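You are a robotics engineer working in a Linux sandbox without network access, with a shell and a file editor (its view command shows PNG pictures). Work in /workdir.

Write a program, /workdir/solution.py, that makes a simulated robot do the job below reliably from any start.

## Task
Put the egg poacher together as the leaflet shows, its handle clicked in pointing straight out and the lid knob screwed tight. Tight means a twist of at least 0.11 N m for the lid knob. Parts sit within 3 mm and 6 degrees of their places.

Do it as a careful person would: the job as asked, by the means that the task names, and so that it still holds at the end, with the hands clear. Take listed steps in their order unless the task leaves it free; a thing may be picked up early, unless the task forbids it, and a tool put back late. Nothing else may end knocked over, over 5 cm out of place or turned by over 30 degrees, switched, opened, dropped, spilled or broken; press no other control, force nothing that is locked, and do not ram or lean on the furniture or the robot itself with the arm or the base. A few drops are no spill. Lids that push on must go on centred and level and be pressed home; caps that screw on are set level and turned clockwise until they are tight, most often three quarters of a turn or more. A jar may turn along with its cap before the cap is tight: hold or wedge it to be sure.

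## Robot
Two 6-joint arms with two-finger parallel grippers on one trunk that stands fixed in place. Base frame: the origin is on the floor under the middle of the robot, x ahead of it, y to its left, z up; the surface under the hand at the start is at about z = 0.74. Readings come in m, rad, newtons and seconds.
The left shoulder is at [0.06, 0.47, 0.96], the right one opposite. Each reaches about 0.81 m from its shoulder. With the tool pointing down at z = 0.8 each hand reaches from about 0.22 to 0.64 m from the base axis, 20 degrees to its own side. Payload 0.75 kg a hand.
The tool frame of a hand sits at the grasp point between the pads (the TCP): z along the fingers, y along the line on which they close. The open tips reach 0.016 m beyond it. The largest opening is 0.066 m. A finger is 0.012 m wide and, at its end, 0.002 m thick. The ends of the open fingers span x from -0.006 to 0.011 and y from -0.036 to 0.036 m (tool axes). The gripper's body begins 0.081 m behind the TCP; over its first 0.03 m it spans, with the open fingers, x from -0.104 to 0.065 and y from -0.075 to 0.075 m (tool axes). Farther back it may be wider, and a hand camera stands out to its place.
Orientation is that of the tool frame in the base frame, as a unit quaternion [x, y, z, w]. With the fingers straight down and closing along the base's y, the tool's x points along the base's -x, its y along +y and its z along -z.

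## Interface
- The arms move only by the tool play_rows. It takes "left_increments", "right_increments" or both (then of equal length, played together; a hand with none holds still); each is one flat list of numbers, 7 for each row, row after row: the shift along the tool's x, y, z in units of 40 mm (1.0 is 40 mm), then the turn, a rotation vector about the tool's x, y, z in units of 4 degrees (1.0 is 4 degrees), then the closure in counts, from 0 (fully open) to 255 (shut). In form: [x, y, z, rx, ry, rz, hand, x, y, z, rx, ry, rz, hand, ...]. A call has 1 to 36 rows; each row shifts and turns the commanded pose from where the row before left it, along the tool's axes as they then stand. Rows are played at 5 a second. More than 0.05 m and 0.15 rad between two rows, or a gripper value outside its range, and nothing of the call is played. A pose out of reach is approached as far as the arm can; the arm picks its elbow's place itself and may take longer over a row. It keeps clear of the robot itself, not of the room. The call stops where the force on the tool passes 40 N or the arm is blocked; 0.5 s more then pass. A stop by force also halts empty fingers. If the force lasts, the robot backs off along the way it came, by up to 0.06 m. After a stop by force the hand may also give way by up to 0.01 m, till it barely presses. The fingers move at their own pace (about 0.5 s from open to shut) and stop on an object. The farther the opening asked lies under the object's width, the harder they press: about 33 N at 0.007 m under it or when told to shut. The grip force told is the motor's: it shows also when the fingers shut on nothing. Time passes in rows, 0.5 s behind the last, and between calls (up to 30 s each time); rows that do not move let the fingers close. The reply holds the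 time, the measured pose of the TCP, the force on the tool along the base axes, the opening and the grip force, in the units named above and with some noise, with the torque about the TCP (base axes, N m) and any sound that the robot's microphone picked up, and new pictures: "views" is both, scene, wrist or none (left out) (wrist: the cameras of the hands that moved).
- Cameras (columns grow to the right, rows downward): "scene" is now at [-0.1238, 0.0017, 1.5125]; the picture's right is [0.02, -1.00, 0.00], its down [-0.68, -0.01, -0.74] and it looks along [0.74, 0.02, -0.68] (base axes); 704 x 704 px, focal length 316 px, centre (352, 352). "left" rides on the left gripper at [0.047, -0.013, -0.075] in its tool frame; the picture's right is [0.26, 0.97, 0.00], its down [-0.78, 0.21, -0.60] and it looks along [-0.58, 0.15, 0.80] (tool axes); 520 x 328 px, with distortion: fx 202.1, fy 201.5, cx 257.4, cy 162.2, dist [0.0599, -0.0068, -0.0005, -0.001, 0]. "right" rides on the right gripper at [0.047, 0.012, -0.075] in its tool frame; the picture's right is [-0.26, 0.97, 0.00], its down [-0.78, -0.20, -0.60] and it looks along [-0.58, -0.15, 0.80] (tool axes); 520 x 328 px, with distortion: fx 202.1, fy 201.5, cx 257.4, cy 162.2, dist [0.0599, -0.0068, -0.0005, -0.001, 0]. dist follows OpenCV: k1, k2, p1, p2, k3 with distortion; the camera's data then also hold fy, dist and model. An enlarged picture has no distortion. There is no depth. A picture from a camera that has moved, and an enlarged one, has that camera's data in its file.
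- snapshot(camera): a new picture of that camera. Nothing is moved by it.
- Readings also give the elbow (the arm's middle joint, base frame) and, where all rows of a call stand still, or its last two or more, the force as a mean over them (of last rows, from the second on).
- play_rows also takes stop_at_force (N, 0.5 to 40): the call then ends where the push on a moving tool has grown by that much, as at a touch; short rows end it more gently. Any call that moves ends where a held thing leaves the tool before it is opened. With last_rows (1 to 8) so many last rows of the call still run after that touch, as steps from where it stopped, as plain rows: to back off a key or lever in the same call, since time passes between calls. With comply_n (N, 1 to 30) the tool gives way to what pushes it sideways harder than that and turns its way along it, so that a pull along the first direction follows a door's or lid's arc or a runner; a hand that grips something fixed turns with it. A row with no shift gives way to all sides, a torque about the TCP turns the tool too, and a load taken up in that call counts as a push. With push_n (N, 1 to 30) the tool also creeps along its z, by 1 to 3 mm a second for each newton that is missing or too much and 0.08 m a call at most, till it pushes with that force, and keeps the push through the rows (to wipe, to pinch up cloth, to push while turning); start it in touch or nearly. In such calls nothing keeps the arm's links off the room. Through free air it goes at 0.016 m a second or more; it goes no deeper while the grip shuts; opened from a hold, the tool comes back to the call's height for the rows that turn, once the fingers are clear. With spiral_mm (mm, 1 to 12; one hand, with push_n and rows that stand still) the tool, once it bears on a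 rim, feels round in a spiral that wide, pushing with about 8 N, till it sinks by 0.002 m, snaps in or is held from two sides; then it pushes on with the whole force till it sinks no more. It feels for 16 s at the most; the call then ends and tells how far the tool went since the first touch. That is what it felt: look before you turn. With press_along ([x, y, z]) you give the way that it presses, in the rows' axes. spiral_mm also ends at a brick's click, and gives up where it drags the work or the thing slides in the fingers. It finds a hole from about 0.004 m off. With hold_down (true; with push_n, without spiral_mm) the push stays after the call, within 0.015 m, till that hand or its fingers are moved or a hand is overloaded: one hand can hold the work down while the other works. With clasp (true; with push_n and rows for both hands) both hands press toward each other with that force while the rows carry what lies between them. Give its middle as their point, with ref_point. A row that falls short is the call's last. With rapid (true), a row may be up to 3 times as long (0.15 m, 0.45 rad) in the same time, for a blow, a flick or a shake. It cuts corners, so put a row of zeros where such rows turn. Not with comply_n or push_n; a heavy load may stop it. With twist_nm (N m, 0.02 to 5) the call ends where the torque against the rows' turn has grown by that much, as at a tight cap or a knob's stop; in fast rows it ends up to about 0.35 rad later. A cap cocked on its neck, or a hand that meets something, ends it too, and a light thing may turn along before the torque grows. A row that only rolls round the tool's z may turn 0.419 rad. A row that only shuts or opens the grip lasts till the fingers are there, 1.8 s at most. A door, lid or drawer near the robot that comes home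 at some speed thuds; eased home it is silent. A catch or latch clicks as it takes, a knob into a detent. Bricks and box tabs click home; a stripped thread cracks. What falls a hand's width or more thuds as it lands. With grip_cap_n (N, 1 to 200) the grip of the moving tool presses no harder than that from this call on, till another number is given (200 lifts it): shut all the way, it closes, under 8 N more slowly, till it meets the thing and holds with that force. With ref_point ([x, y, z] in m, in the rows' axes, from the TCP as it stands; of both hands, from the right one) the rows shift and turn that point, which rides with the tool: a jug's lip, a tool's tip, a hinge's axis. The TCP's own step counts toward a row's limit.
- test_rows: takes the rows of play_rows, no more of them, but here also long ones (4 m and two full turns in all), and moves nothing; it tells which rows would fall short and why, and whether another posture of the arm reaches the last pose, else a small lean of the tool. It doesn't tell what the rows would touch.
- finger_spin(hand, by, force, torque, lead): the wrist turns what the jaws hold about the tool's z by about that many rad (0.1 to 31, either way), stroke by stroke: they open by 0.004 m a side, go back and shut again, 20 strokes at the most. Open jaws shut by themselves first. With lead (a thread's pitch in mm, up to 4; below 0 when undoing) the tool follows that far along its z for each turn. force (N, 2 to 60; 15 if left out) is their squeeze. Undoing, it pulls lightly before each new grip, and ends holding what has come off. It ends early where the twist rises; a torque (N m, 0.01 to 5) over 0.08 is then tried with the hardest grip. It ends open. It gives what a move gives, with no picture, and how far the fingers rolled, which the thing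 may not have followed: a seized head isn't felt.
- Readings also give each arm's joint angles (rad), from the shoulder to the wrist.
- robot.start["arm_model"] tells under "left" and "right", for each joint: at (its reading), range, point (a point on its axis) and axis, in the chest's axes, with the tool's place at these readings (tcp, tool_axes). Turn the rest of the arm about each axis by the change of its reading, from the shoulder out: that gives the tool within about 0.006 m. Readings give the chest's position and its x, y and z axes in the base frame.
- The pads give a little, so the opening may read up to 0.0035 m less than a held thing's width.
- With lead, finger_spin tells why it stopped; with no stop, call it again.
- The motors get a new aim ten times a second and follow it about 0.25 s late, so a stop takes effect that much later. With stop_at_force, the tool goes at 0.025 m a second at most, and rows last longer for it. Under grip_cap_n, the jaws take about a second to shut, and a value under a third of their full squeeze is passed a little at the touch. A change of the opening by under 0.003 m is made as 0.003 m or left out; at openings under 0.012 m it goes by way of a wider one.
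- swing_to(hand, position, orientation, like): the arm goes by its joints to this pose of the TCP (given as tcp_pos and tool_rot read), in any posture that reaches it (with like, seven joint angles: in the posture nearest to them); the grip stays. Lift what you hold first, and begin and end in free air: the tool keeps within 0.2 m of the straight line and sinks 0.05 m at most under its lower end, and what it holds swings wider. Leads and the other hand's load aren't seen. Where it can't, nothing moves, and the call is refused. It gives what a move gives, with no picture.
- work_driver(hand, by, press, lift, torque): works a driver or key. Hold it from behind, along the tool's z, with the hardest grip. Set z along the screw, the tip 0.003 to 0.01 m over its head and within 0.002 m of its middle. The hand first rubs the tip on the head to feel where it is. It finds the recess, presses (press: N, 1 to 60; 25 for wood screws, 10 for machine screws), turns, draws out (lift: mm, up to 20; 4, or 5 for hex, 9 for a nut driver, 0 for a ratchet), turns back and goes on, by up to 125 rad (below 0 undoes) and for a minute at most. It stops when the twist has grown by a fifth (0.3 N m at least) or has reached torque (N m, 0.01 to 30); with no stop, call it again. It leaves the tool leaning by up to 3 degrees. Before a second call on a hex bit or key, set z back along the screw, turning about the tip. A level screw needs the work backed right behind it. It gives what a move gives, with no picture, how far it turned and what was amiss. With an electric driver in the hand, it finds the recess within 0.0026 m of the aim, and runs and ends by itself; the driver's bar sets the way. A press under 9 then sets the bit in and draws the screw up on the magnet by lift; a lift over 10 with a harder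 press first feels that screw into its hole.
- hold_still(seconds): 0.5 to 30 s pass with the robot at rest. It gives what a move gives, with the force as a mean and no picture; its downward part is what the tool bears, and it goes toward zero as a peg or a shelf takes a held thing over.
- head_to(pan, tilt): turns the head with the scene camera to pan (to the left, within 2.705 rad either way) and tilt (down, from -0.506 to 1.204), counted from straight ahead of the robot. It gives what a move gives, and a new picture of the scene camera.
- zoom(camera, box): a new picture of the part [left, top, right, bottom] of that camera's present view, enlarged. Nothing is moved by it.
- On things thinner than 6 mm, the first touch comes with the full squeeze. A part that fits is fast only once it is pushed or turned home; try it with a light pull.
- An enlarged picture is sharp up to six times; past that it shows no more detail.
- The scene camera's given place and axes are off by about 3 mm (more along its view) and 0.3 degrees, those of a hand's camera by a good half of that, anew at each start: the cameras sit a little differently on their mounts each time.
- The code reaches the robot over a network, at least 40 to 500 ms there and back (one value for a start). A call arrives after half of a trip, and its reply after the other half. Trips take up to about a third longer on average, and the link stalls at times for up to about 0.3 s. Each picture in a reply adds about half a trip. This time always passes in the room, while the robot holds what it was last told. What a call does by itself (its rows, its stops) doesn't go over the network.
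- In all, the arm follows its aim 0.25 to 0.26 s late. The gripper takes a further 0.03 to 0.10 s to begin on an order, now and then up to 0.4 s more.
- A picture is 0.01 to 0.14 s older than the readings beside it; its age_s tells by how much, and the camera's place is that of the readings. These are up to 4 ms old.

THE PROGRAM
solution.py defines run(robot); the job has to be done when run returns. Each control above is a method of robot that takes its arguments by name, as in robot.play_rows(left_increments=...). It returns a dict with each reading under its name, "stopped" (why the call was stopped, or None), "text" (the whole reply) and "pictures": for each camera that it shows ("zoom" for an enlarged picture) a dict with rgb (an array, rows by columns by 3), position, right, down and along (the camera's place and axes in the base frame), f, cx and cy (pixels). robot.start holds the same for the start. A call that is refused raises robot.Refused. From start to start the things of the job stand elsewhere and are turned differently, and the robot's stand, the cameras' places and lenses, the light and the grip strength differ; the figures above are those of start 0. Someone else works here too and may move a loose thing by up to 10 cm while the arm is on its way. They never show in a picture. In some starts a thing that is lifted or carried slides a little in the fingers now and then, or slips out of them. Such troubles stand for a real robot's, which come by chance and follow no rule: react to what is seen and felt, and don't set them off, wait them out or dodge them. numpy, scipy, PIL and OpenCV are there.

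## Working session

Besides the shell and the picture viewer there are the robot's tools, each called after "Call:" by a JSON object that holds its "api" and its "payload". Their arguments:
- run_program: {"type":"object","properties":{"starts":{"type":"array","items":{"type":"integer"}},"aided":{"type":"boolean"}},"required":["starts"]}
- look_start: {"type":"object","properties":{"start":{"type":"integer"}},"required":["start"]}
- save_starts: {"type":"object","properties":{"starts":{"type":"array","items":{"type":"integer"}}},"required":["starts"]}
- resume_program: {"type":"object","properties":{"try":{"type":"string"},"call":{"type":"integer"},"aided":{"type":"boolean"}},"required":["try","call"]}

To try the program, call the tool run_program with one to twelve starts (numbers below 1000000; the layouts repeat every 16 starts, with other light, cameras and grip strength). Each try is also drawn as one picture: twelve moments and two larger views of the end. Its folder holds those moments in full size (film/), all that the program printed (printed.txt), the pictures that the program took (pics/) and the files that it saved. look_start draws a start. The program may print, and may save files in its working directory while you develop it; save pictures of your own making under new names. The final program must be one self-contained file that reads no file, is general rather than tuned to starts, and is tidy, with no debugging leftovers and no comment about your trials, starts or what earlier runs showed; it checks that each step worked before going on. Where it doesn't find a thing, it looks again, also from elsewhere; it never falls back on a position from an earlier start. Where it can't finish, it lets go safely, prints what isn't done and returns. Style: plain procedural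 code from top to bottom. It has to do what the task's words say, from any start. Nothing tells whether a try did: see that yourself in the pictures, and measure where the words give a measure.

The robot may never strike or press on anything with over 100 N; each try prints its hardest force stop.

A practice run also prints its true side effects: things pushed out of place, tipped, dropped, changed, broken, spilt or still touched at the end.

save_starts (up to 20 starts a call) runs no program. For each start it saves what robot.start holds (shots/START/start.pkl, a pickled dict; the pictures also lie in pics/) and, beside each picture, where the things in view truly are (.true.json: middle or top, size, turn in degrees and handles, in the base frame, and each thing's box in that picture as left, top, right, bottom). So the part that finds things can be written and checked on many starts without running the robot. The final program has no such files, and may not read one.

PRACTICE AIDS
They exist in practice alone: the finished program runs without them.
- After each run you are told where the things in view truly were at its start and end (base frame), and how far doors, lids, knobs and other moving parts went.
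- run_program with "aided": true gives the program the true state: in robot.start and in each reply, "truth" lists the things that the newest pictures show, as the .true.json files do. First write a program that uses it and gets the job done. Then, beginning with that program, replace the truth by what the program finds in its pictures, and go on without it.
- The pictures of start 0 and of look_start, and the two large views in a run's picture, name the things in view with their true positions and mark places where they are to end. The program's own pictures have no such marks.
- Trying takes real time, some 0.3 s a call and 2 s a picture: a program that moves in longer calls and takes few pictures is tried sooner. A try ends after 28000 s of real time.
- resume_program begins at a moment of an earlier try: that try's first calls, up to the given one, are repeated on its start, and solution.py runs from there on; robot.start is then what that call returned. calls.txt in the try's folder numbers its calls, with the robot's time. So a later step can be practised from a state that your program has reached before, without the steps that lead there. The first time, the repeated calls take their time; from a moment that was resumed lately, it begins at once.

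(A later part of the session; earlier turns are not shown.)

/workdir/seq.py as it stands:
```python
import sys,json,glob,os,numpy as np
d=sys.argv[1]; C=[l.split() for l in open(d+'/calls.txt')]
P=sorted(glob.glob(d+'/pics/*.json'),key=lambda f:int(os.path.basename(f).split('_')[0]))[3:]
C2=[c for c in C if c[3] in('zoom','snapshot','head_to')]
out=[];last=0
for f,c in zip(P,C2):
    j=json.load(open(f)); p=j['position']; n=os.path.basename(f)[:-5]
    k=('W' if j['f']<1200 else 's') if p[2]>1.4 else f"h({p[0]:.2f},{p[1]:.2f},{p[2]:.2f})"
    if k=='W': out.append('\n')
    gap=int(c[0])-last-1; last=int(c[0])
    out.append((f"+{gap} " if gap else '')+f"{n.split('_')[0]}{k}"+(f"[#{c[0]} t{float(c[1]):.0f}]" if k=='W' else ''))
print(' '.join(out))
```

```bash
cd /workdir && cat src/d_survey.py && cat runs/035_start71/printed.txt
```

```text
# ---------------------------------------------------------------- looking the table over

WORK_AREA = np.array([0.49, -0.10, BOARD_TOP])
WORK_HALF = (0.305, 0.62)
BASE_PLATE = np.array([(x, y, 0.833) for x in (0.0, 0.185) for y in (-0.62, 0.62)])
FAIR, SURE = 0.5, 0.68
GROUPS = {"pan": ("pan", "handle"), "insert": ("insert", *CUPS), "lid": ("lid",), "knob": ("knob",)}


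def zoom_on(job, points, margin):
    """An enlarged picture from the scene camera round some points, with a margin in its pixels."""
    pixels = project(job.scene, points)
    middle, half = (pixels.min(0) + pixels.max(0)) / 2, np.ptp(pixels, axis=0).max() / 2 + margin
    box = [float(v) for v in np.r_[middle - half, middle + half]]
    pic = prepare(job.robot.zoom(camera="scene", box=box)["pictures"]["zoom"])
    blot(pic, pic["free"], BASE_PLATE)
    return pic


def close_up(job, spot, hand=None):
    """The sharpest picture of what lies round a spot, from the scene camera or else from a hand's."""
    if hand:
        return hand_picture(job, hand, spot + grid(0.12, 0.12, 0.12).reshape(-1, 3))
    return zoom_on(job, [spot], 58 * job.scene["f"] / 316)


def find_board(pic):
    """The board's pose, by the step in brightness round its edge."""
    light = np.log(pic["image"][..., 1])
    rim = BOARD.points[BOARD.points[:, 2] == 0]
    inward = -np.sign(rim) * (np.abs(rim) > np.array([159, 429, 1]) * MM) * 6 * MM
    shifts = grid(0.18, 0.25, 4 * MM)
    inner, outer = (sample(light, project(pic, WORK_AREA + shifts[:, :, None] + rim + s * inward)) for s in (1, -1))
    T = frame(WORK_AREA + shifts[peaks(np.clip(inner - outer, -0.05, 0.05).mean(2), 5, 1)[0]])
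    return refine(pic, BOARD, T, T, loose(10, 0.05, 2, 0.2))


def inside_board(job, points):
    """How far points lie inside the board's edge (below zero: outside)."""
    return (np.array([160, 430]) * MM - np.abs(carry(np.linalg.inv(job.board), points)[..., :2])).min(-1)


def surface_under(job, points):
    return np.where(inside_board(job, points) > 0, BOARD_TOP, TABLE)


def support_under(job, name, points):
    """How high a part is borne at some points: by the table, the board, or the pan and what is fitted in it."""
    if name == "pan":
        return surface_under(job, points)
    top = 83 if "lid" in job.seated else 52 if PARTS[name].radius > 50 * MM else 46 if "insert" in job.seated else 3
    over_pan = np.linalg.norm((points - job.places["pan"][:3, 3])[..., :2], axis=-1) < 0.1
    return np.where(over_pan, job.places["pan"][2, 3] + top * MM, surface_under(job, points))


def resting(part, turned, spot, level):
    """The pose of a part, turned so, whose middle is over a spot and whose lowest point is at a level."""
    middle = carry(turned, part.middle)
    lowest = min(carry(turned, np.vstack([part.points, [0, 0, 0]]))[:, 2])
    return moved(turned, [spot[0] - middle[0], spot[1] - middle[1], level - lowest])


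def ways_to_lie(part, tumbled):
    """The ways in which a part may be turned when it stands or leans on the board's edge, or when it has tumbled."""
    if part is HANDLE:
        lying = [spin(roll, [1, 0, 0]) for roll in (90, 180, 270)] if tumbled else [np.eye(4), spin(5, [0, 1, 0])]
        return [spin(a) @ way for a in range(0, 360, 6) for way in lying]
    if part is CUP:
        tilts = (65, 100, 170) if tumbled else (0, 25)
    elif part is KNOB:
        tilts = (25, 90, 180) if tumbled else (0, 59)
    else:
        tilts = (0,) if part is PAN else (15,) if tumbled else (0, 6.5)
    return [spin(tilt, heading(a)) @ spin(turn) for tilt in tilts for turn in ((0, 10, 20) if part is KNOB else (0,))
            for a in range(0, 360 if tilt % 180 else 1, 30 if tilt > 9 else 45)]


def colour_map(job, pic, part):
    """From 0 to 1: how much each pixel has a cup's yellow, or else the black of the handle and the knob."""
    rgb = cv2.GaussianBlur(pic["rgb"].astype(np.float32), (0, 0), 1) + 2
    board = project(pic, carry(job.board, grid(0.15, 0.42, 0.02)))
    wood = np.median(sample(rgb, board)[usable(pic, board) == usable(pic, board).max()], axis=0)
    red, green, blue = np.moveaxis(rgb / wood, -1, 0)
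    if part is CUP:
        return np.clip((0.85 - blue / green) / 0.2, 0, 1)
    return np.maximum(np.clip((0.36 - red) / 0.1, 0, 1),
                      np.clip((0.75 - red) / 0.15, 0, 1) * np.clip((blue / red - 1.1) / 0.15, 0, 1))


def has_its_colour(job, pic, part, T):
    if part.radius > 90 * MM:
        return True
    inner = project(pic, carry(T, 0.7 * part.points + 0.3 * part.middle))
    show = usable(pic, inner)
    return (sample(colour_map(job, pic, part).astype(np.float32), inner) * show).sum() > 0.45 * show.sum()


def likely_spots(job, pic, name):
    """Where a wide picture suggests a part's middle to be, the likeliest first and other parts' places last."""
    part, free = PARTS[name], pic["free"].copy()
    for other, T in job.places.items():
        if other != name and (part is not CUP or PARTS[other] is CUP):
            blot(pic, free, carry(T, np.vstack([PARTS[other].points, PARTS[other].points * [1, 1, 0]])))
    if name in ("pan", "insert", "lid"):
        found = [start for y in (-2, 0, 2) for start in sweep({**pic, "free": free}, part, frame(
            WORK_AREA + [0, y * WORK_HALF[1] / 3, 0]), WORK_HALF[0], WORK_HALF[1] / 3)]
        on_pan = [job.places["pan"][:3, 3] + 50 * MM * UP] if job.seated else []
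        return [T[:3, 3] for _, T in sorted(found, key=lambda start: -start[0])[:3]] + on_pan
    spots = WORK_AREA + grid(*WORK_HALF, 4 * MM)
    spots[..., 2] = support_under(job, name, spots) + 15 * MM
    colour = colour_map(job, pic, part) * (free if part is CUP else 0.25 * pic["free"] + 0.75 * free)
    plan = sample(colour.astype(np.float32), project(pic, spots))
    score = cv2.GaussianBlur(plan, (0, 0), part.radius / (7 * MM), borderType=cv2.BORDER_CONSTANT)
    if part is KNOB:
        score -= cv2.GaussianBlur(plan, (0, 0), 9, borderType=cv2.BORDER_CONSTANT)
    return [spots[k] for k in peaks(score, 11, 3) if score[k] > 0.05]


def covers_of(job, name, but=()):
    """The other parts near a part, with their poses."""
    return [(PARTS[other], T) for other, T in job.places.items() if other != name and other not in but
            and np.linalg.norm(T[:3, 3] - job.places.get(name, T)[:3, 3]) < 0.3]


def base_of(name):
    """The part that a part is put onto."""
    return "insert" if name in CUPS else "lid" if name == "knob" else "pan"


def put(job, name, T):
    """Notes a part's place. All that is fitted to it goes along with it."""
    for other in job.seated:
        if base_of(other) == name:
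            put(job, other, T @ within(job.places[name], job.places[other]))
    job.places[name] = T


def assembly(job, pic, only=PARTS):
    """The pan and all that is fitted to it as one shape, made of the edges that show from a picture's camera."""
    eye = carry(np.linalg.inv(job.places["pan"]), pic["position"])
    members = {name: within(job.places["pan"], job.places[name]) for name in ("pan", *job.seated)}
    edges = []
    for name, seat in members.items():
        if name in only:
            points, tangents = edges_seen(PARTS[name], carry(np.linalg.inv(seat), eye))
            points, tangents = carry(seat, points), tangents @ seat[:3, :3].T
            covers = [(PARTS[other], T) for other, T in members.items() if other != name]
            edges.append(np.c_[points, tangents][~covered(covers, points, eye)])
    return SimpleNamespace(**{**vars(PAN), "sharp": np.vstack(edges), "solid": np.zeros(1), "boxes": []})


def single_out(job, pic, name):
    """Measures the pan with its handle, the insert with its cups or the lid by themselves, for they have some play
    in each other. Their turn is changed much only where the picture clearly shows it. Tells the fit's score."""
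    pan, part = job.places["pan"], assembly(job, pic, GROUPS[name])
    fit, turned = (locate(pic, part, [pan @ spin(a) for a in turns], 5 * MM, loose(3, 0.1, 2, 0.3), keep=12)
                   for turns in ([0], [-6, -4, -2, 2, 4, 6]))
    fit = turned if turned.score > fit.score + 0.03 else fit
    if fit.score > FAIR:
        put(job, name, levelled(fit.pose @ within(pan, job.places[name])))
    return fit.score


def examine(job, wide, name, spot, hand):
    """The best fit of a part whose middle is about over a spot, however it lies there."""
    part, covers = PARTS[name], covers_of(job, name)
    big = part.radius > 50 * MM
    reach = 0 if big else 15 * MM
    pic, best = close_up(job, spot + part.middle * [0, 0, 1], hand), None
    for tumbled in (False, True):
        rests = 7 * MM if part is HANDLE else 0
        guesses = [resting(part, turned, spot, level + rests * (tilt_of(turned) < 1))
                   for turned in ways_to_lie(part, tumbled)
                   for level in np.unique(support_under(job, name, spot + grid(reach, reach, 0.015)))]
        spread = loose(10, 0.05 if part is PAN else 4 if big else 8, 10, 4)
        if big:
            rough = best_turn(wide, part, locate(wide, part, guesses, 25 * MM, spread), spread)
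            guesses = [moved(rough.pose, rise * MM * unit(rough.pose[:3, 3] - pic["position"])) for rise in (-8, 0, 8)]
        fit = locate(pic, part, guesses, (5 if big else 15) * MM, spread, covers, 3 if big else 10)
        fit = best_turn(pic, part, fit, spread, covers)
        best = fit if best is None or fit.score > best.score + 0.05 else best
        if best.score > SURE:
            break
    return best


def find(job, wide, name, hand=None):
    """Looks for a loose part in a wide picture and notes its place. Tells whether it was found."""
    taken = [carry(T, PARTS[other].middle) for other, T in job.places.items() if other in CUPS]
    score, place = 0.62 if hand else FAIR, None
    for spot in likely_spots(job, wide, name):
        fit = examine(job, wide, name, spot, hand)
        middle = carry(fit.pose, PARTS[name].middle)
        twin = name in CUPS and any(np.linalg.norm(middle - point) < 20 * MM for point in taken)
        if fit.score > score and not twin and has_its_colour(job, wide, PARTS[name], fit.pose):
            score, place = fit.score, fit.pose
        if score > (0.62 if name == "pan" else SURE):
            break
    if place is not None:
        job.places[name] = levelled(place) if tilt_of(place) < 1 + 0.2 / PARTS[name].radius else place
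    return place is not None


def find_from_elsewhere(job, name):
    """Looks for a part from above with the hands' cameras, from one place after the other."""
    found = False
    for hand, places in (("right", [(0.3, -0.15), (0.5, -0.2), (0.5, -0.5), (0.3, -0.5)]),
                         ("left", [(0.3, 0.15), (0.5, 0.2), (0.4, 0.45)])):
        for x, y in places:
            if not found:
                follow(job, hand, [frame([x, y, 1.03]) @ spin(10, [0, 1, 0]) @ DOWN], 35 * MM)
                found = find(job, hand_picture(job, hand), name, hand)
        park(job, hand)
    return found


def track_pan(job, wide):
    """Finds the pan, with what is fitted to it, round its last place. Tells its close-up."""
    last, spread = job.surveyed["pan"][0], loose(5, 0.05, 3, 0.2)
    for radius, turns in ((20 * MM, range(-6, 7, 3)), (150 * MM, range(-60, 61, 5))):
        put(job, "pan", last)
        put(job, "pan", locate(wide, assembly(job, wide), [last @ spin(a) for a in turns], radius, spread).pose)
        pic = close_up(job, carry(job.places["pan"], [0.04, 0, 0.04]))
        if single_out(job, pic, "pan") > FAIR:
            return pic
    raise Mishap("the pan is not to be seen")


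def skew_of(pan, handle):
    """By how many degrees the handle is turned anticlockwise from pointing straight away from the pan's middle."""
    x, y, _ = within(levelled(handle), pan)[:3, 3]
    return np.degrees(np.arctan2(y, -x))


def check_seat(job, pic, name):
    """Measures how a fitted part lies. If that is not as the leaflet shows, it counts as loose again, unless it is
    fast or has been laid in three times; then it is noted as doubtful."""
    part, T = PARTS[name], job.places[name]
    big = part.radius > 90 * MM
    guesses = [T] + [T @ spin(3.5, heading(a)) for a in range(0, 360, 45) if big]
    guesses += [T @ spin(a) for a in (-12, -8, -4, 4, 8, 12) if part is INSERT or part is CUP]
    fit = locate(pic, part, guesses, 8 * MM, loose(3, 3, 4, 0.3), covers_of(job, name), 9)
    error = min((gap(seat, fit.pose) for seat in seats(job, name)), key=lambda e: 100 * np.hypot(*e[:2]) + abs(e[5]))
    turn = abs(skew_of(job.places["pan"], fit.pose) if part is HANDLE else np.degrees(error[5]) * (part.period > 30))
    level = tilt_of(fit.pose) < (1.5 if big else 5)
    final = name in ("handle", "knob") or job.tries[name] >= 3
    job.doubted.discard(name)
    if fit.score > 0.45 and np.hypot(*error[:2]) < 3.5 * MM and turn < (5 if final else 2 if big else 4) and level:
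        put(job, name, T if name == "handle" else levelled(fit.pose))
    elif final:
        job.doubted.add(name)
    else:
        job.seated.remove(name)
        del job.places[name]
        if fit.score > FAIR:
            job.places[name] = fit.pose


def clearness(pic, name, T):
    return edge_strength(pic, *outline(pic, PARTS[name], T)[1:])


def survey(job):
    """Parks the hands, checks the parts that were fitted last, and brings the places of all parts up to date.
    A part that the hand has missed twice running is looked for from elsewhere first."""
    for hand in SHOULDER:
        park(job, hand)
    wide = zoom_on(job, WORK_AREA + np.array([-1, 1])[:, None] * [0.26, WORK_HALF[1], 0], 0)
    job.board = find_board(wide).pose
    fitted = {name: job.places[name] for name in ("pan", *job.seated) if job.seated}
    job.places = {name: T for name, (T, clear) in job.surveyed.items()
                  if name != "pan" and name not in job.touched and clearness(wide, name, T) > 0.8 * clear} | fitted
    if job.seated:
        pic, last = track_pan(job, wide), job.seated[-1]
        if base_of(last) != "pan":
            single_out(job, pic, base_of(last))
        for name in [name for name in job.seated if PARTS[name] is PARTS[last]]:
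            check_seat(job, pic, name)
    for name in ("pan", "insert", "lid", "handle", *CUPS, "knob"):
        if not (name in job.places or job.misses[name] % 3 == 2 and find_from_elsewhere(job, name)
                or find(job, wide, name) or find_from_elsewhere(job, name)):
            raise Mishap(f"the {name} is not to be seen")
        job.surveyed[name] = job.places[name], clearness(wide, name, job.places[name])
        job.touched.discard(name)
Mishap: the pan has been moved
Mishap: the pan has been moved
Mishap: the knob is not where it was
Mishap: the knob is not where it was
Mishap: the knob is not where it was
Mishap: the knob is not where it was
Mishap: the left hand was stopped: stopped in row 14 (left hand): the force on the tool passed its limit at 40 N (the readings are from after the stop); the commanded pose is now the measured one
Mishap: the knob is not where it was
Mishap: the right hand was stopped: stopped in row 4 (right hand): the force on the tool passed its limit at 43 N (the readings are from after the stop); the commanded pose is now the measured one
Mishap: the left hand does not get down to the knob
Mishap: the knob is not where it was
Mishap: the left hand was stopped: stopped in row 4 (left hand): the force on the tool passed its limit at 40 N (the readings are from after the stop); the commanded pose is now the measured one
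Mishap: the knob is not where it was
Mishap: the pan is not to be seen
Mishap: the knob is not where it was
Mishap: the knob is not where it was
Mishap: the pan is not to be seen
Mishap: the knob is not where it was
Mishap: the pan is not to be seen
Mishap: the pan is not to be seen
Mishap: the pan is not to be seen
Not done: the knob is not fitted; the lid may not sit right; the knob is not tight
```

```bash
cd /workdir && cat src/g_handling.py
```

```text
# ---------------------------------------------------------------- taking and placing

def way_in(hand, T):
    """The slant, kept to the gap between the fingers."""
    return unit(slant(hand, T) - T[2, 1] * T[:3, 1])


def take_hold(job, hand, name, goals, upright=False):
    """Looks at a part from close by and grips it in a way that suits one of the goals. Tells which goal."""
    job.opening[hand] = OPEN
    job.touched.add(name)
    job.misses[name] += 1
    for _ in range(3):
        grip, assumed = choose_grip(job, hand, name, goals, upright), job.places[name]
        if tilt_of(assumed @ grip.pose) < 110:
            raise Mishap(f"the {name} cannot be taken as it lies")
        travel(job, hand, assumed @ grip.pose @ frame(-65 * MM * UP))
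        sight(job, hand, name)
        if np.linalg.norm(gap(assumed, job.places[name])[3:]) < np.radians(10):
            break
    T = job.places[name] @ grip.pose
    follow(job, hand, [moved(T, 40 * MM * unit(way_in(hand, T) - T[:3, 2]))], 10 * MM)
    sight(job, hand, name, finely=True)
    T = job.places[name] @ grip.pose
    set_fingers(job, hand, grip.width + 16 * MM)
    for height in (45 * MM, 60 * MM, None):
        if np.linalg.norm(lower(job, hand, T, way_in(hand, T))) < 3.8 * MM:
            break
        if height is None:
            raise Mishap(f"the {hand} hand does not get down to the {name}")
        rise_to(job, hand, moved(T, height * way_in(hand, T)))
        sight(job, hand, name, finely=True)
        T = job.places[name] @ grip.pose
    opening = set_fingers(job, hand, 0.0)
    if not max(grip.width - 5.5 * MM, 1.5 * MM) < opening < grip.width + (9 if name == "pan" else 2.5) * MM:
        raise Mishap(f"the {hand} hand has missed the {name}")
    job.held[hand], job.misses[name] = name, 0
    job.grasp[hand] = frame(within(tool(job, hand), T)[:3, 3] * [1, 0, 1]) @ np.linalg.inv(grip.pose)
    return grip.goal


def pick_up(job, hand, name, goals, upright=False):
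    goal = take_hold(job, hand, name, goals, upright)
    T = tool(job, hand)
    outward = heading(bearing(hand, T))
    follow(job, hand, [within_reach(hand, moved(T, 35 * MM * UP + 4 * MM * outward), 0.582)], 10 * MM)
    rise_to(job, hand, within_reach(hand, moved(T, 60 * MM * UP - 4 * MM * outward), 0.572))
    sight_load(job, hand)
    return goal


def holding(job, hand, T):
    """The tool's pose that puts what it holds at T."""
    return T @ np.linalg.inv(job.grasp[hand])


def let_go(job, hand):
    """Opens the fingers a little and draws them up and away."""
    name, T = job.held[hand], tool(job, hand)
    if name:
        job.places[name], job.held[hand] = T @ job.grasp[hand], None
    follow(job, hand, [moved(T, 5 * MM * UP)])
    set_fingers(job, hand, job.now[hand + "_opening"] + 16 * MM)
    out = moved(T, 40 * MM * way_in(hand, T))
    follow(job, hand, [out, moved(out, 30 * MM * UP)], 10 * MM)
    job.opening[hand] = OPEN


def set_down(job, hand, goal):
    """Stands what a hand holds on the table."""
    way = slant(hand, holding(job, hand, goal))
    travel(job, hand, moved(holding(job, hand, goal), 55 * MM * way))
    with suppress(Mishap):
        sight_load(job, hand)
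    lower(job, hand, moved(holding(job, hand, goal), 8 * MM * way), way)
    sink(job, hand, 24 * MM)
    let_go(job, hand)


def shift(job, name, kept_free=()):
    """Stands a part where the right hand can easily take it, or first clears that place. A cup whose turn has come
    is stood so that it can be taken to a hole as it is."""
    choices = []
    for hand in ("right", "left"):
        goals, crowd = free_spot(job, hand, name, kept_free)
        if name in CUPS and "insert" in job.seated and tilt_of(goals[0]) < 1:
            onward = np.array([choose_grip(job, "right", name, seats(job, name), here=goal).cost for goal in goals])
            goals = goals[onward < onward.min() + 1.5]
        choices.append((choose_grip(job, hand, name, goals).cost, hand, goals, crowd))
    _, hand, goals, crowd = min(choices)
    if crowd:
        shift(job, crowd[0], posts_at(PARTS[name], goals[0]))
    else:
        set_down(job, hand, pick_up(job, hand, name, goals))


def draw_pan(job, goal):
    """Slides the pan over the board by its rim."""
    take_hold(job, "right", "pan", goal[None])
    job.shifts["pan"] += 1
    way = gap(job.places["pan"], goal)[:3] * [1, 1, 0]
    end = moved(tool(job, "right"), way)
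    count = 1 + int(np.linalg.norm(way) / (30 * MM))
    for k in range(count):
        follow(job, "right", [moved(end, way * ((k + 1) / count - 1))], 8 * MM)
    let_go(job, "right")
```

```bash
cd /workdir && cat src/e_arms.py
```

```text
# ---------------------------------------------------------------- the arms

DOWN = spin(180, [0, 1, 0])
REACH = 0.592
OPEN = 66 * MM
LEAN_PLAY = np.radians(2.5) ** 2 * np.eye(2)
PADS = np.array([4, 0, 10]) * MM
PARKED = {"left": frame([0.22, 0.55, 1.05]) @ DOWN, "right": frame([0.22, -0.58, 1.05]) @ DOWN}


class Mishap(Exception):
    """A step has not gone as it should."""


def act(job, control, **arguments):
    job.now = getattr(job.robot, control)(**arguments)
    job.snapped |= "heard: snap" in job.now["text"]
    return job.now


def read_pose(job, hand):
    return frame(job.now[hand + "_tcp_pos"], Rotation.from_quat(job.now[hand + "_tool_rot"]).as_rotvec())


def arm_of(hand, T):
    """From the shoulder to the wrist, for one or many poses of the tool."""
    return T[..., :3, 3] - 0.2 * T[..., :3, 2] - SHOULDER[hand]


def bearing(hand, T):
    arm = arm_of(hand, T)
    return np.degrees(np.arctan2(arm[..., 1], arm[..., 0]))


def roll_of(hand, T):
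    """About how far the wrist's last joint is turned, in degrees."""
    return wrap(bearing(hand, T) - yaw_of(T @ DOWN))


def slopes(hand, T):
    """How steeply, in rad, the line from the shoulder to the wrist rises, and how steeply the forearm does."""
    arm = arm_of(hand, T)
    line = np.arcsin(unit(arm)[2])
    return line, line - np.arccos(min(np.linalg.norm(arm) / 0.606, 1))


def lean_axes(hand, T):
    """The two axes round which the hand leans from where it is read: the wrist's hinge and the forearm."""
    out, slope = heading(bearing(hand, T)), slopes(hand, T)[1]
    return np.c_[np.cross(UP, out), np.cos(slope) * out + np.sin(slope) * UP]


def true_pose(job, hand, read):
    return moved(read, turn=lean_axes(hand, read) @ job.lean[hand])


def tool(job, hand):
    return true_pose(job, hand, read_pose(job, hand))


def within_reach(hand, T, reach=REACH):
    """A pose of the tool, leant outward as far as the arm needs to get there."""
    for _ in range(80):
        if np.linalg.norm(arm_of(hand, T)) <= reach:
            break
        T = moved(T, turn=np.radians(0.5) * unit(np.cross(T[:3, 2], arm_of(hand, T))))
    return T


def to_read(job, hand, T):
    """What the readings say when the tool truly is at T."""
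    return within_reach(hand, moved(T, turn=-lean_axes(hand, T) @ job.lean[hand]))


def play(job, hand, steps, **options):
    """Plays steps (shift and turn in the tool's axes) with the hand's present grip."""
    grip = round(255 * (1 - job.opening[hand] / OPEN))
    rows = [[*step[:3] / 0.04, *np.degrees(step[3:]) / 4, grip] for step in np.array(steps, float)]
    for first in range(0, len(rows), 36):
        flat = [float(value) for row in rows[first:first + 36] for value in row]
        if act(job, "play_rows", views="none", **{hand + "_increments": flat}, **options)["stopped"]:
            return job.now["stopped"]
    return None


def path(hand, start, end, pace):
    """The poses of the rows on a straight line. The wrist unwinds the way that keeps it within its range, and the
    rows are shorter where the arm is nearly stretched and the elbow would have to whip round."""
    twist = yaw_of(within(start, end))
    unwound = roll_of(hand, end) - roll_of(hand, start) - wrap(bearing(hand, end) - bearing(hand, start))
    twist += 360 * round((unwound - twist) / 360)
    swing, shift = gap(np.eye(4), within(start, end) @ spin(-twist))[3:], end[:3, 3] - start[:3, 3]

    def poses(shares):
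        return np.array([moved(start @ frame(rotvec=s * swing) @ spin(s * twist), s * shift) for s in shares])

    shares = np.linspace(0, 1, 21)
    bend = np.arccos(np.minimum(np.linalg.norm(arm_of(hand, poses(shares)), axis=1) / 0.606, 0.99))
    even = max(np.linalg.norm(shift) / pace, np.hypot(np.linalg.norm(swing), np.radians(twist)) / 0.11, 0.01) / 20
    rows = np.r_[0, np.cumsum(np.maximum(np.abs(np.diff(np.log(bend))) / 0.08, even))]
    return poses(np.interp(np.linspace(0, rows[-1], 2 + int(rows[-1]))[1:], rows, shares))


def follow(job, hand, goals, pace=25 * MM):
    """Moves the tool from where it is along straight lines through some poses."""
    poses = [read_pose(job, hand)]
    for goal in goals:
        poses += list(path(hand, poses[-1], to_read(job, hand, goal), pace))
    stopped = play(job, hand, [gap(np.eye(4), within(a, b)) for a, b in zip(poses, poses[1:] + poses[-1:])])
    if stopped:
        raise Mishap(f"the {hand} hand was stopped: {stopped}")


def set_fingers(job, hand, opening):
    job.opening[hand] = min(opening, OPEN)
    play(job, hand, np.zeros((4, 6)))
    return job.now[hand + "_opening"]


def rise_to(job, hand, goal):
    """Moves up to a pose, and once more if the soft joints have left the tool far below it."""
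    follow(job, hand, [goal], 10 * MM)
    if tool(job, hand)[2, 3] < goal[2, 3] - 10 * MM:
        follow(job, hand, [goal], 10 * MM)


def slant(hand, T):
    """The line on which to come down to a pose of the tool: from a little farther out, so that the shoulder and the
    elbow both keep turning."""
    return UP + np.clip(-np.tan(slopes(hand, T)).mean(), 0, 0.12) * heading(bearing(hand, T))


def step_down(job, hand, goal):
    """Moves the tool a little way down to a pose. Tells whether something bears it there. The joints' friction shows
    as an upward force too, so the most that has shown in the first stretch of the way down is left out."""
    follow(job, hand, [goal], 8 * MM)
    force, top, free = job.now[hand + "_ft_force"][2], *job.descent[hand]
    if top - tool(job, hand)[2, 3] > 30 * MM and free > -np.inf:
        return force > free + 4
    job.descent[hand] = top, max(free, force)
    return force > 14


def lower(job, hand, goal, way):
    """Comes down onto a pose along a line. The soft joints are true only while none of them turns back, so it
    goes in steps that all lead down, each putting right most of what is left aside. Tells how far off it ends."""
    job.descent[hand] = tool(job, hand)[2, 3], -np.inf
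    for _ in range(24):
        error = gap(true_pose(job, hand, to_read(job, hand, goal)), tool(job, hand))
        height, aside = error[2], error[:3] - error[2] * way / way[2]
        depth = np.clip(0.3 * height, 2.5 * MM, 12 * MM)
        shift, turn = (0.7, 0.2) if height < 15 * MM else (0.9, 0.8)
        if height < 1.2 * MM or step_down(job, hand, moved(tool(job, hand), -shift * aside - depth * way / way[2],
                                                           -turn * error[3:])):
            break
    return gap(goal, tool(job, hand))[:3]


def sink(job, hand, most):
    """Lets the tool go on down, by so much at most. Tells whether it has come to be borne."""
    floor, way = tool(job, hand)[2, 3] - most, slant(hand, tool(job, hand))
    for _ in range(10 + int(most / (2 * MM))):
        if step_down(job, hand, moved(tool(job, hand), -2.5 * MM * way)):
            return True
        if tool(job, hand)[2, 3] < floor:
            break
    return False


def posts_at(part, T):
    """The room that a part takes up at a pose, as upright posts (x, y, top, r) in the base frame."""
    tops, feet = carry(T, part.posts[:, :3]), carry(T, part.posts[:, :3] * [1, 1, 0])
    top = np.maximum(tops[:, 2], feet[:, 2]) + part.posts[:, 3] * np.sin(np.radians(tilt_of(T)))
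    return np.c_[(tops + feet)[:, :2] / 2, top, part.posts[:, 3]]


def posts_round(job, *but):
    """The posts of everything on the table but some parts."""
    return np.vstack([posts_at(BOARD, job.board)]
                     + [posts_at(PARTS[name], T) for name, T in job.places.items() if name not in but])


def travel(job, hand, goal, pace=25 * MM):
    """Takes the tool, and what it holds, up, across and down to a pose, just clear of all that stands on the way."""
    here, name = tool(job, hand), job.held[hand]
    load = np.vstack([FINGERTIPS.points] + ([carry(job.grasp[hand], PARTS[name].points)] if name else []))
    hang = max(-(load @ T[2, :3]).min() for T in (here, *path(hand, here, goal, pace)))
    posts, line = posts_round(job, name), np.linspace(here[:2, 3], goal[:2, 3], 20)
    apart = np.linalg.norm(posts[:, None, :2] - line, axis=2).min(1) - posts[:, 3]
    level = posts[apart < 0.06 + np.linalg.norm(load, axis=1).max(), 2].max(initial=BOARD_TOP) + hang + 30 * MM
    follow(job, hand, [moved(T, max(level - T[2, 3], 0) * UP) for T in (here, goal)] + [goal], pace)


def park(job, hand):
    if np.linalg.norm(gap(tool(job, hand), PARKED[hand])[:3]) > 0.04:
        here = tool(job, hand)
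        follow(job, hand, [moved(here, max(0.95 - here[2, 3], 0) * UP), PARKED[hand]], 35 * MM)
        job.lean_spread[hand] += LEAN_PLAY


# ---------------------------------------------------------------- the hands' cameras

def camera_frame(pic):
    axes = np.c_[pic["right"], pic["down"], pic["along"]]
    return frame(pic["position"], Rotation.from_matrix(axes).as_rotvec())


def measure_mount(job, hand, pic):
    """Notes where the camera is said to sit on the hand, and where the open fingertips in its picture show it to."""
    pic, read = prepare(pic), read_pose(job, hand)
    job.lens[hand] = {key: pic[key] for key in ("f", "cx", "cy")}
    job.mount_told[hand] = within(read, camera_frame(pic))
    tips = locate(pic, FINGERTIPS, [read], 4 * MM, loose(2, 0.15, 0.15))
    job.mount[hand] = within(tips.pose if tips.score > FAIR else read, camera_frame(pic))


def place_camera(job, hand, pic):
    pic["tool"] = true_pose(job, hand, pic["read"])
    pic["right"], pic["down"], pic["along"], pic["position"] = (pic["tool"] @ job.mount[hand])[:3].T


def hand_picture(job, hand, points=None):
    """A picture from a hand's camera, enlarged round some points if they are given and close together. It holds the
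    camera's and the tool's true poses, and leaves out the fingers."""
    box = np.array([0, 0, 520, 328])
    if points is not None:
        lens = {**job.lens[hand], "read": read_pose(job, hand)}
        place_camera(job, hand, lens)
        pixels = np.clip(project(lens, points), box[:2], box[2:])
        half = np.maximum((np.ptp(pixels, axis=0) / 2 + 12) / box[2:], 0.17).max() * box[2:]
        middle = np.clip((pixels.min(0) + pixels.max(0)) / 2, half, box[2:] - half)
        box = np.r_[middle - half, middle + half] if half[0] < 210 else box
    if box[2] - box[0] < 520:
        pic = prepare(job.robot.zoom(camera=hand, box=[float(v) for v in box])["pictures"]["zoom"])
    else:
        pic = prepare(job.robot.snapshot(camera=hand)["pictures"][hand])
    pic["read"] = camera_frame(pic) @ np.linalg.inv(job.mount_told[hand])
    place_camera(job, hand, pic)
    for side in (1, -1):
        corners = (np.array(FINGER_HULL) * MM + [0, job.now[hand + "_opening"] / 2, 0]) * [1, side, 1]
        blot(pic, pic["free"], carry(pic["tool"], np.vstack([np.linspace(a, b, 8) for a in corners for b in corners])))
    return pic


def learn_lean(job, hand, pic, fit, known, doubt):
    """Corrects the hand's lean by how a part of known tilt (within doubt, in rad) shows in its picture."""
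    axes = lean_axes(hand, pic["read"])[:2]
    spread = job.lean_spread[hand] + np.radians(0.4) ** 2 * np.eye(2)
    gain = spread @ axes.T @ np.linalg.inv(axes @ spread @ axes.T + 4 * fit.spread[3:5, 3:5] + doubt ** 2 * np.eye(2))
    job.lean[hand] = job.lean[hand] + gain @ np.cross(fit.pose[:3, 2], known[:3, 2])[:2]
    job.lean_spread[hand] = spread - gain @ axes @ spread
    seen = within(pic["tool"], fit.pose)
    place_camera(job, hand, pic)
    return pic["tool"] @ seen


def core_of(part, T):
    """The points of a part that matter most for gripping it or fitting it."""
    return carry(T, part.points[part.points[:, 0] < 45 * MM] if part is HANDLE else part.points)


def sight(job, hand, name, finely=False):
    """Measures a part's place with a hand's camera, which also tells how the hand leans.
    A fitted part is found along with the pan and the rest, and then measured by itself.
    A standing cup keeps about the turn that the scene camera has shown, for its tab hardly shows from above."""
    pic = hand_picture(job, hand, core_of(PARTS[name], job.places[name]) if finely else None)
    whole = "pan" if name in job.seated else name
    part, known = assembly(job, pic) if whole == "pan" else PARTS[whole], job.places[whole]
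    covers = covers_of(job, whole, job.seated if whole == "pan" else ())
    level = tilt_of(known) < 0.5
    turn = 1 if level and part is CUP else 4
    while True:
        unsure = job.lean_spread[hand].trace() > np.radians(2) ** 2
        leans = np.radians(grid(3.5, 3.5, 3.5).reshape(-1, 3)) if unsure else np.zeros((1, 3))
        guesses = [moved(moved(pic["tool"], turn=lean) @ within(pic["tool"], known), up * MM * UP)
                   for lean in leans for up in range(-12, 13, 4)]
        spread = loose(8, 3 if unsure or not level else 1.5, turn, 4)
        fit = locate(pic, part, guesses, 20 * MM, spread, covers, 16 if unsure else 7)
        if unsure or fit.score > 0.58:
            break
        job.lean_spread[hand] += LEAN_PLAY
    if part.radius < 50 * MM and turn > 1 and not finely:
        fit = best_turn(pic, part, fit, spread, covers)
    if fit.score < 0.42:
        raise Mishap(f"the {name} is not where it was")
    T = fit.pose
    if part is not HANDLE and part is not KNOB:
        T = learn_lean(job, hand, pic, fit, known, (0.25 if level else 1.5) * MM / part.radius)
    if level:
        T = levelled(refine(pic, part, T, levelled(T), loose(3, 0.15, 0.75 * turn), covers, (3, 2, 2)).pose)
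    put(job, whole, T)
    if whole == "pan" and job.seated:
        single_out(job, pic, name)


def sight_load(job, hand):
    """Measures how the held part sits in the fingers. The pads square it up, so it can mainly pivot and slide.
    A cup held by its tab's edges can swivel too; its turn is that which puts the hidden tab between the pads."""
    name = job.held[hand]
    pic = hand_picture(job, hand, core_of(PARTS[name], tool(job, hand) @ job.grasp[hand]))
    axes, T = pic["tool"][:3, :3], pic["tool"] @ job.grasp[hand]
    pads = carry(pic["tool"], PADS)
    mapping = np.block([[axes, np.cross(axes.T, T[:3, 3] - pads).T], [np.zeros((3, 3)), axes]])
    spread = mapping @ np.diag(np.r_[np.array([2, 0.5, 2]) * MM, np.radians([0.7, 2.5, 1.5])] ** 2) @ mapping.T
    fit = refine(pic, PARTS[name], T, T, spread)
    for pivots, margin in (((-5, 0, 5), 1.1), (range(-30, 31, 5), 1.25)):
        if fit.score < SURE:
            slid = [pic["tool"] @ frame(PADS + down * MM * UP) @ spin(pivot, [0, 1, 0]) @ frame(-PADS) @ job.grasp[hand]
                    for down in range(-3, 13, 3) for pivot in pivots]
            other = locate(pic, PARTS[name], slid, 6 * MM, spread, keep=8)
            fit = other if merit(other) > margin * merit(fit) else fit
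    if fit.score < 0.35:
        raise Mishap(f"the {name} does not show in the {hand} hand")
    by_tab_edges = name in CUPS and 12 * MM < job.now[hand + "_opening"] < 18 * MM
    swivelled = [within(pic["tool"], fit.pose) @ spin(a) for a in (np.arange(-15, 15, 0.5) if by_tab_edges else [0])]
    job.grasp[hand] = min(swivelled, key=lambda grasp: abs(carry(grasp, TAB * MM)[1]))
```

```bash
cd /workdir && python3 seq.py runs/035_start71 | awk '$1>=800 && $1<=1075' | head -150; cat mont.py; head -5 runs/035_start71/calls.txt
```

```text
import sys,cv2,numpy as np,os
def mont(files,out,cols=3,w=None):
    ims=[cv2.imread(f) if isinstance(f,str) else f for f in files]
    H=max(i.shape[0] for i in ims);W=max(i.shape[1] for i in ims)
    if w: 
        ims=[cv2.resize(i,None,fx=w/i.shape[1],fy=w/i.shape[1],interpolation=cv2.INTER_AREA) for i in ims]
        H=max(i.shape[0] for i in ims);W=max(i.shape[1] for i in ims)
    rows=(len(ims)+cols-1)//cols
    o=np.zeros((rows*H,cols*W,3),np.uint8)
    for k,i in enumerate(ims):
        y,x=k//cols*H,k%cols*W
        o[y:y+i.shape[0],x:x+i.shape[1]]=i
        if isinstance(files[k],str): cv2.putText(o,os.path.basename(files[k])[:-4],(x+3,y+13),0,0.45,(0,255,0),1)
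    cv2.imwrite(out,o)
if __name__=='__main__':
    mont(sys.argv[4:],sys.argv[1],int(sys.argv[2]),int(sys.argv[3]) or None)
1 1.2 s head_to
2 5.0 s play_rows
3 9.2 s play_rows
4 9.4 s zoom
5 10.3 s zoom
```

```bash
cd /workdir && cat seq.py; python3 seq.py runs/035_start71 | tr ' ' '\n' | head -5; ls runs/035_start71/pics/*.png | awk -F/ '{print $NF}' | awk -F_ '$1>=790 && $1<=1075' | tr '\n' ' '
```

```text
import sys,json,glob,os,numpy as np
d=sys.argv[1]; C=[l.split() for l in open(d+'/calls.txt')]
P=sorted(glob.glob(d+'/pics/*.json'),key=lambda f:int(os.path.basename(f).split('_')[0]))[3:]
C2=[c for c in C if c[3] in('zoom','snapshot','head_to')]
out=[];last=0
for f,c in zip(P,C2):
    j=json.load(open(f)); p=j['position']; n=os.path.basename(f)[:-5]
    k=('W' if j['f']<1200 else 's') if p[2]>1.4 else f"h({p[0]:.2f},{p[1]:.2f},{p[2]:.2f})"
    if k=='W': out.append('\n')
    gap=int(c[0])-last-1; last=int(c[0])
    out.append((f"+{gap} " if gap else '')+f"{n.split('_')[0]}{k}"+(f"[#{c[0]} t{float(c[1]):.0f}]" if k=='W' else ''))
print(' '.join(out))


001W[#1
t1]

1007_zoom.png 1009_zoom.png 1010_zoom.png 1026_zoom.png 1028_zoom.png 1031_zoom.png 1032_zoom.png 1035_zoom.png 1038_zoom.png 1045_zoom.png 1046_zoom.png 1047_zoom.png 1048_zoom.png 1049_zoom.png 1051_right.png 1056_zoom.png 1057_zoom.png 1058_zoom.png 1059_zoom.png 1060_zoom.png 1062_right.png 1068_zoom.png 1069_zoom.png 1071_right.png 1072_zoom.png 1073_zoom.png 790_right.png 792_right.png 794_right.png 796_zoom.png 810_right.png 812_zoom.png 813_right.png 830_right.png 831_zoom.png 834_zoom.png 835_zoom.png 857_zoom.png 862_zoom.png 863_zoom.png 865_right.png 867_right.png 869_right.png 871_zoom.png 885_zoom.png 887_zoom.png 889_zoom.png 903_zoom.png 904_zoom.png 907_zoom.png 910_zoom.png 931_zoom.png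 932_zoom.png 933_zoom.png 936_right.png 938_right.png 940_right.png 942_zoom.png 954_right.png 956_zoom.png 957_right.png 975_right.png 981_zoom.png 982_zoom.png 984_right.png 986_right.png 988_right.png 990_right.png 992_right.png 994_zoom.png 
```

```bash
cd /workdir && P=runs/035_start71/pics; python3 mont.py m.png 4 400 $P/981_zoom.png $P/982_zoom.png $P/1009_zoom.png $P/1010_zoom.png $P/1026_zoom.png $P/1028_zoom.png $P/1031_zoom.png $P/1032_zoom.png $P/1035_zoom.png $P/1038_zoom.png $P/1045_zoom.png $P/1046_zoom.png; python3 seq.py runs/035_start71 | grep -n "981\|1045\|862\|931" | cut -c1-900
```

```text
20: +4 862W[#802 t1268] 863s +1 865h(0.39,-0.19,1.03) +1 867h(0.40,-0.19,1.01) +1 869h(0.43,-0.15,1.01) +1 871h(0.42,-0.15,0.97) +13 885h(0.42,-0.15,1.00) +1 887s 889h(0.45,-0.17,1.02) +13 903h(0.45,-0.17,0.95) 904s +2 907s +2 910h(0.70,-0.44,0.95) 
21: +20 931W[#870 t1376] 932s 933s +1 936h(0.37,-0.16,1.02) +1 938h(0.38,-0.16,1.00) +1 940h(0.61,-0.44,0.94) +1 942h(0.61,-0.44,0.92) +11 954h(0.60,-0.44,0.93) +1 956s 957h(0.43,-0.14,1.00) +17 975h(0.43,-0.14,0.92) 
22: +4 981W[#918 t1453] 982s +1 984h(0.41,-0.19,1.06) +1 986h(0.41,-0.18,1.04) +1 988h(0.27,-0.26,0.92) +1 990h(0.27,-0.28,0.91) +1 992h(0.27,-0.28,0.91) +1 994h(0.27,-0.28,0.88) +12 1007h(0.27,-0.28,0.90) +1 1009s 1010h(0.44,-0.12,1.03) +15 1026h(0.44,-0.12,0.96) +1 1028h(0.44,-0.12,0.96) +1 1031h(0.45,-0.12,0.96) 1032s +2 1035s +2 1038h(0.32,-0.02,0.92) 
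23: +6 1045W[#981 t1572] 1046s 1047s 1048s 1049s +1 1051h(0.34,-0.06,0.92) 
28: +5 1111W[#1045 t1742] 1112s +1 1114h(0.27,-0.13,1.11) 1115h(0.27,-0.13,1.11) 1116h(0.27,-0.13,1.11) 1117h(0.27,-0.13,1.11) +1 1119h(0.46,-0.19,1.11) 1120h(0.46,-0.19,1.11) 1121h(0.46,-0.19,1.11) 1122h(0.46,-0.19,1.11) +2 1125h(0.55,-0.33,0.90) 
```

View /workdir/m.png

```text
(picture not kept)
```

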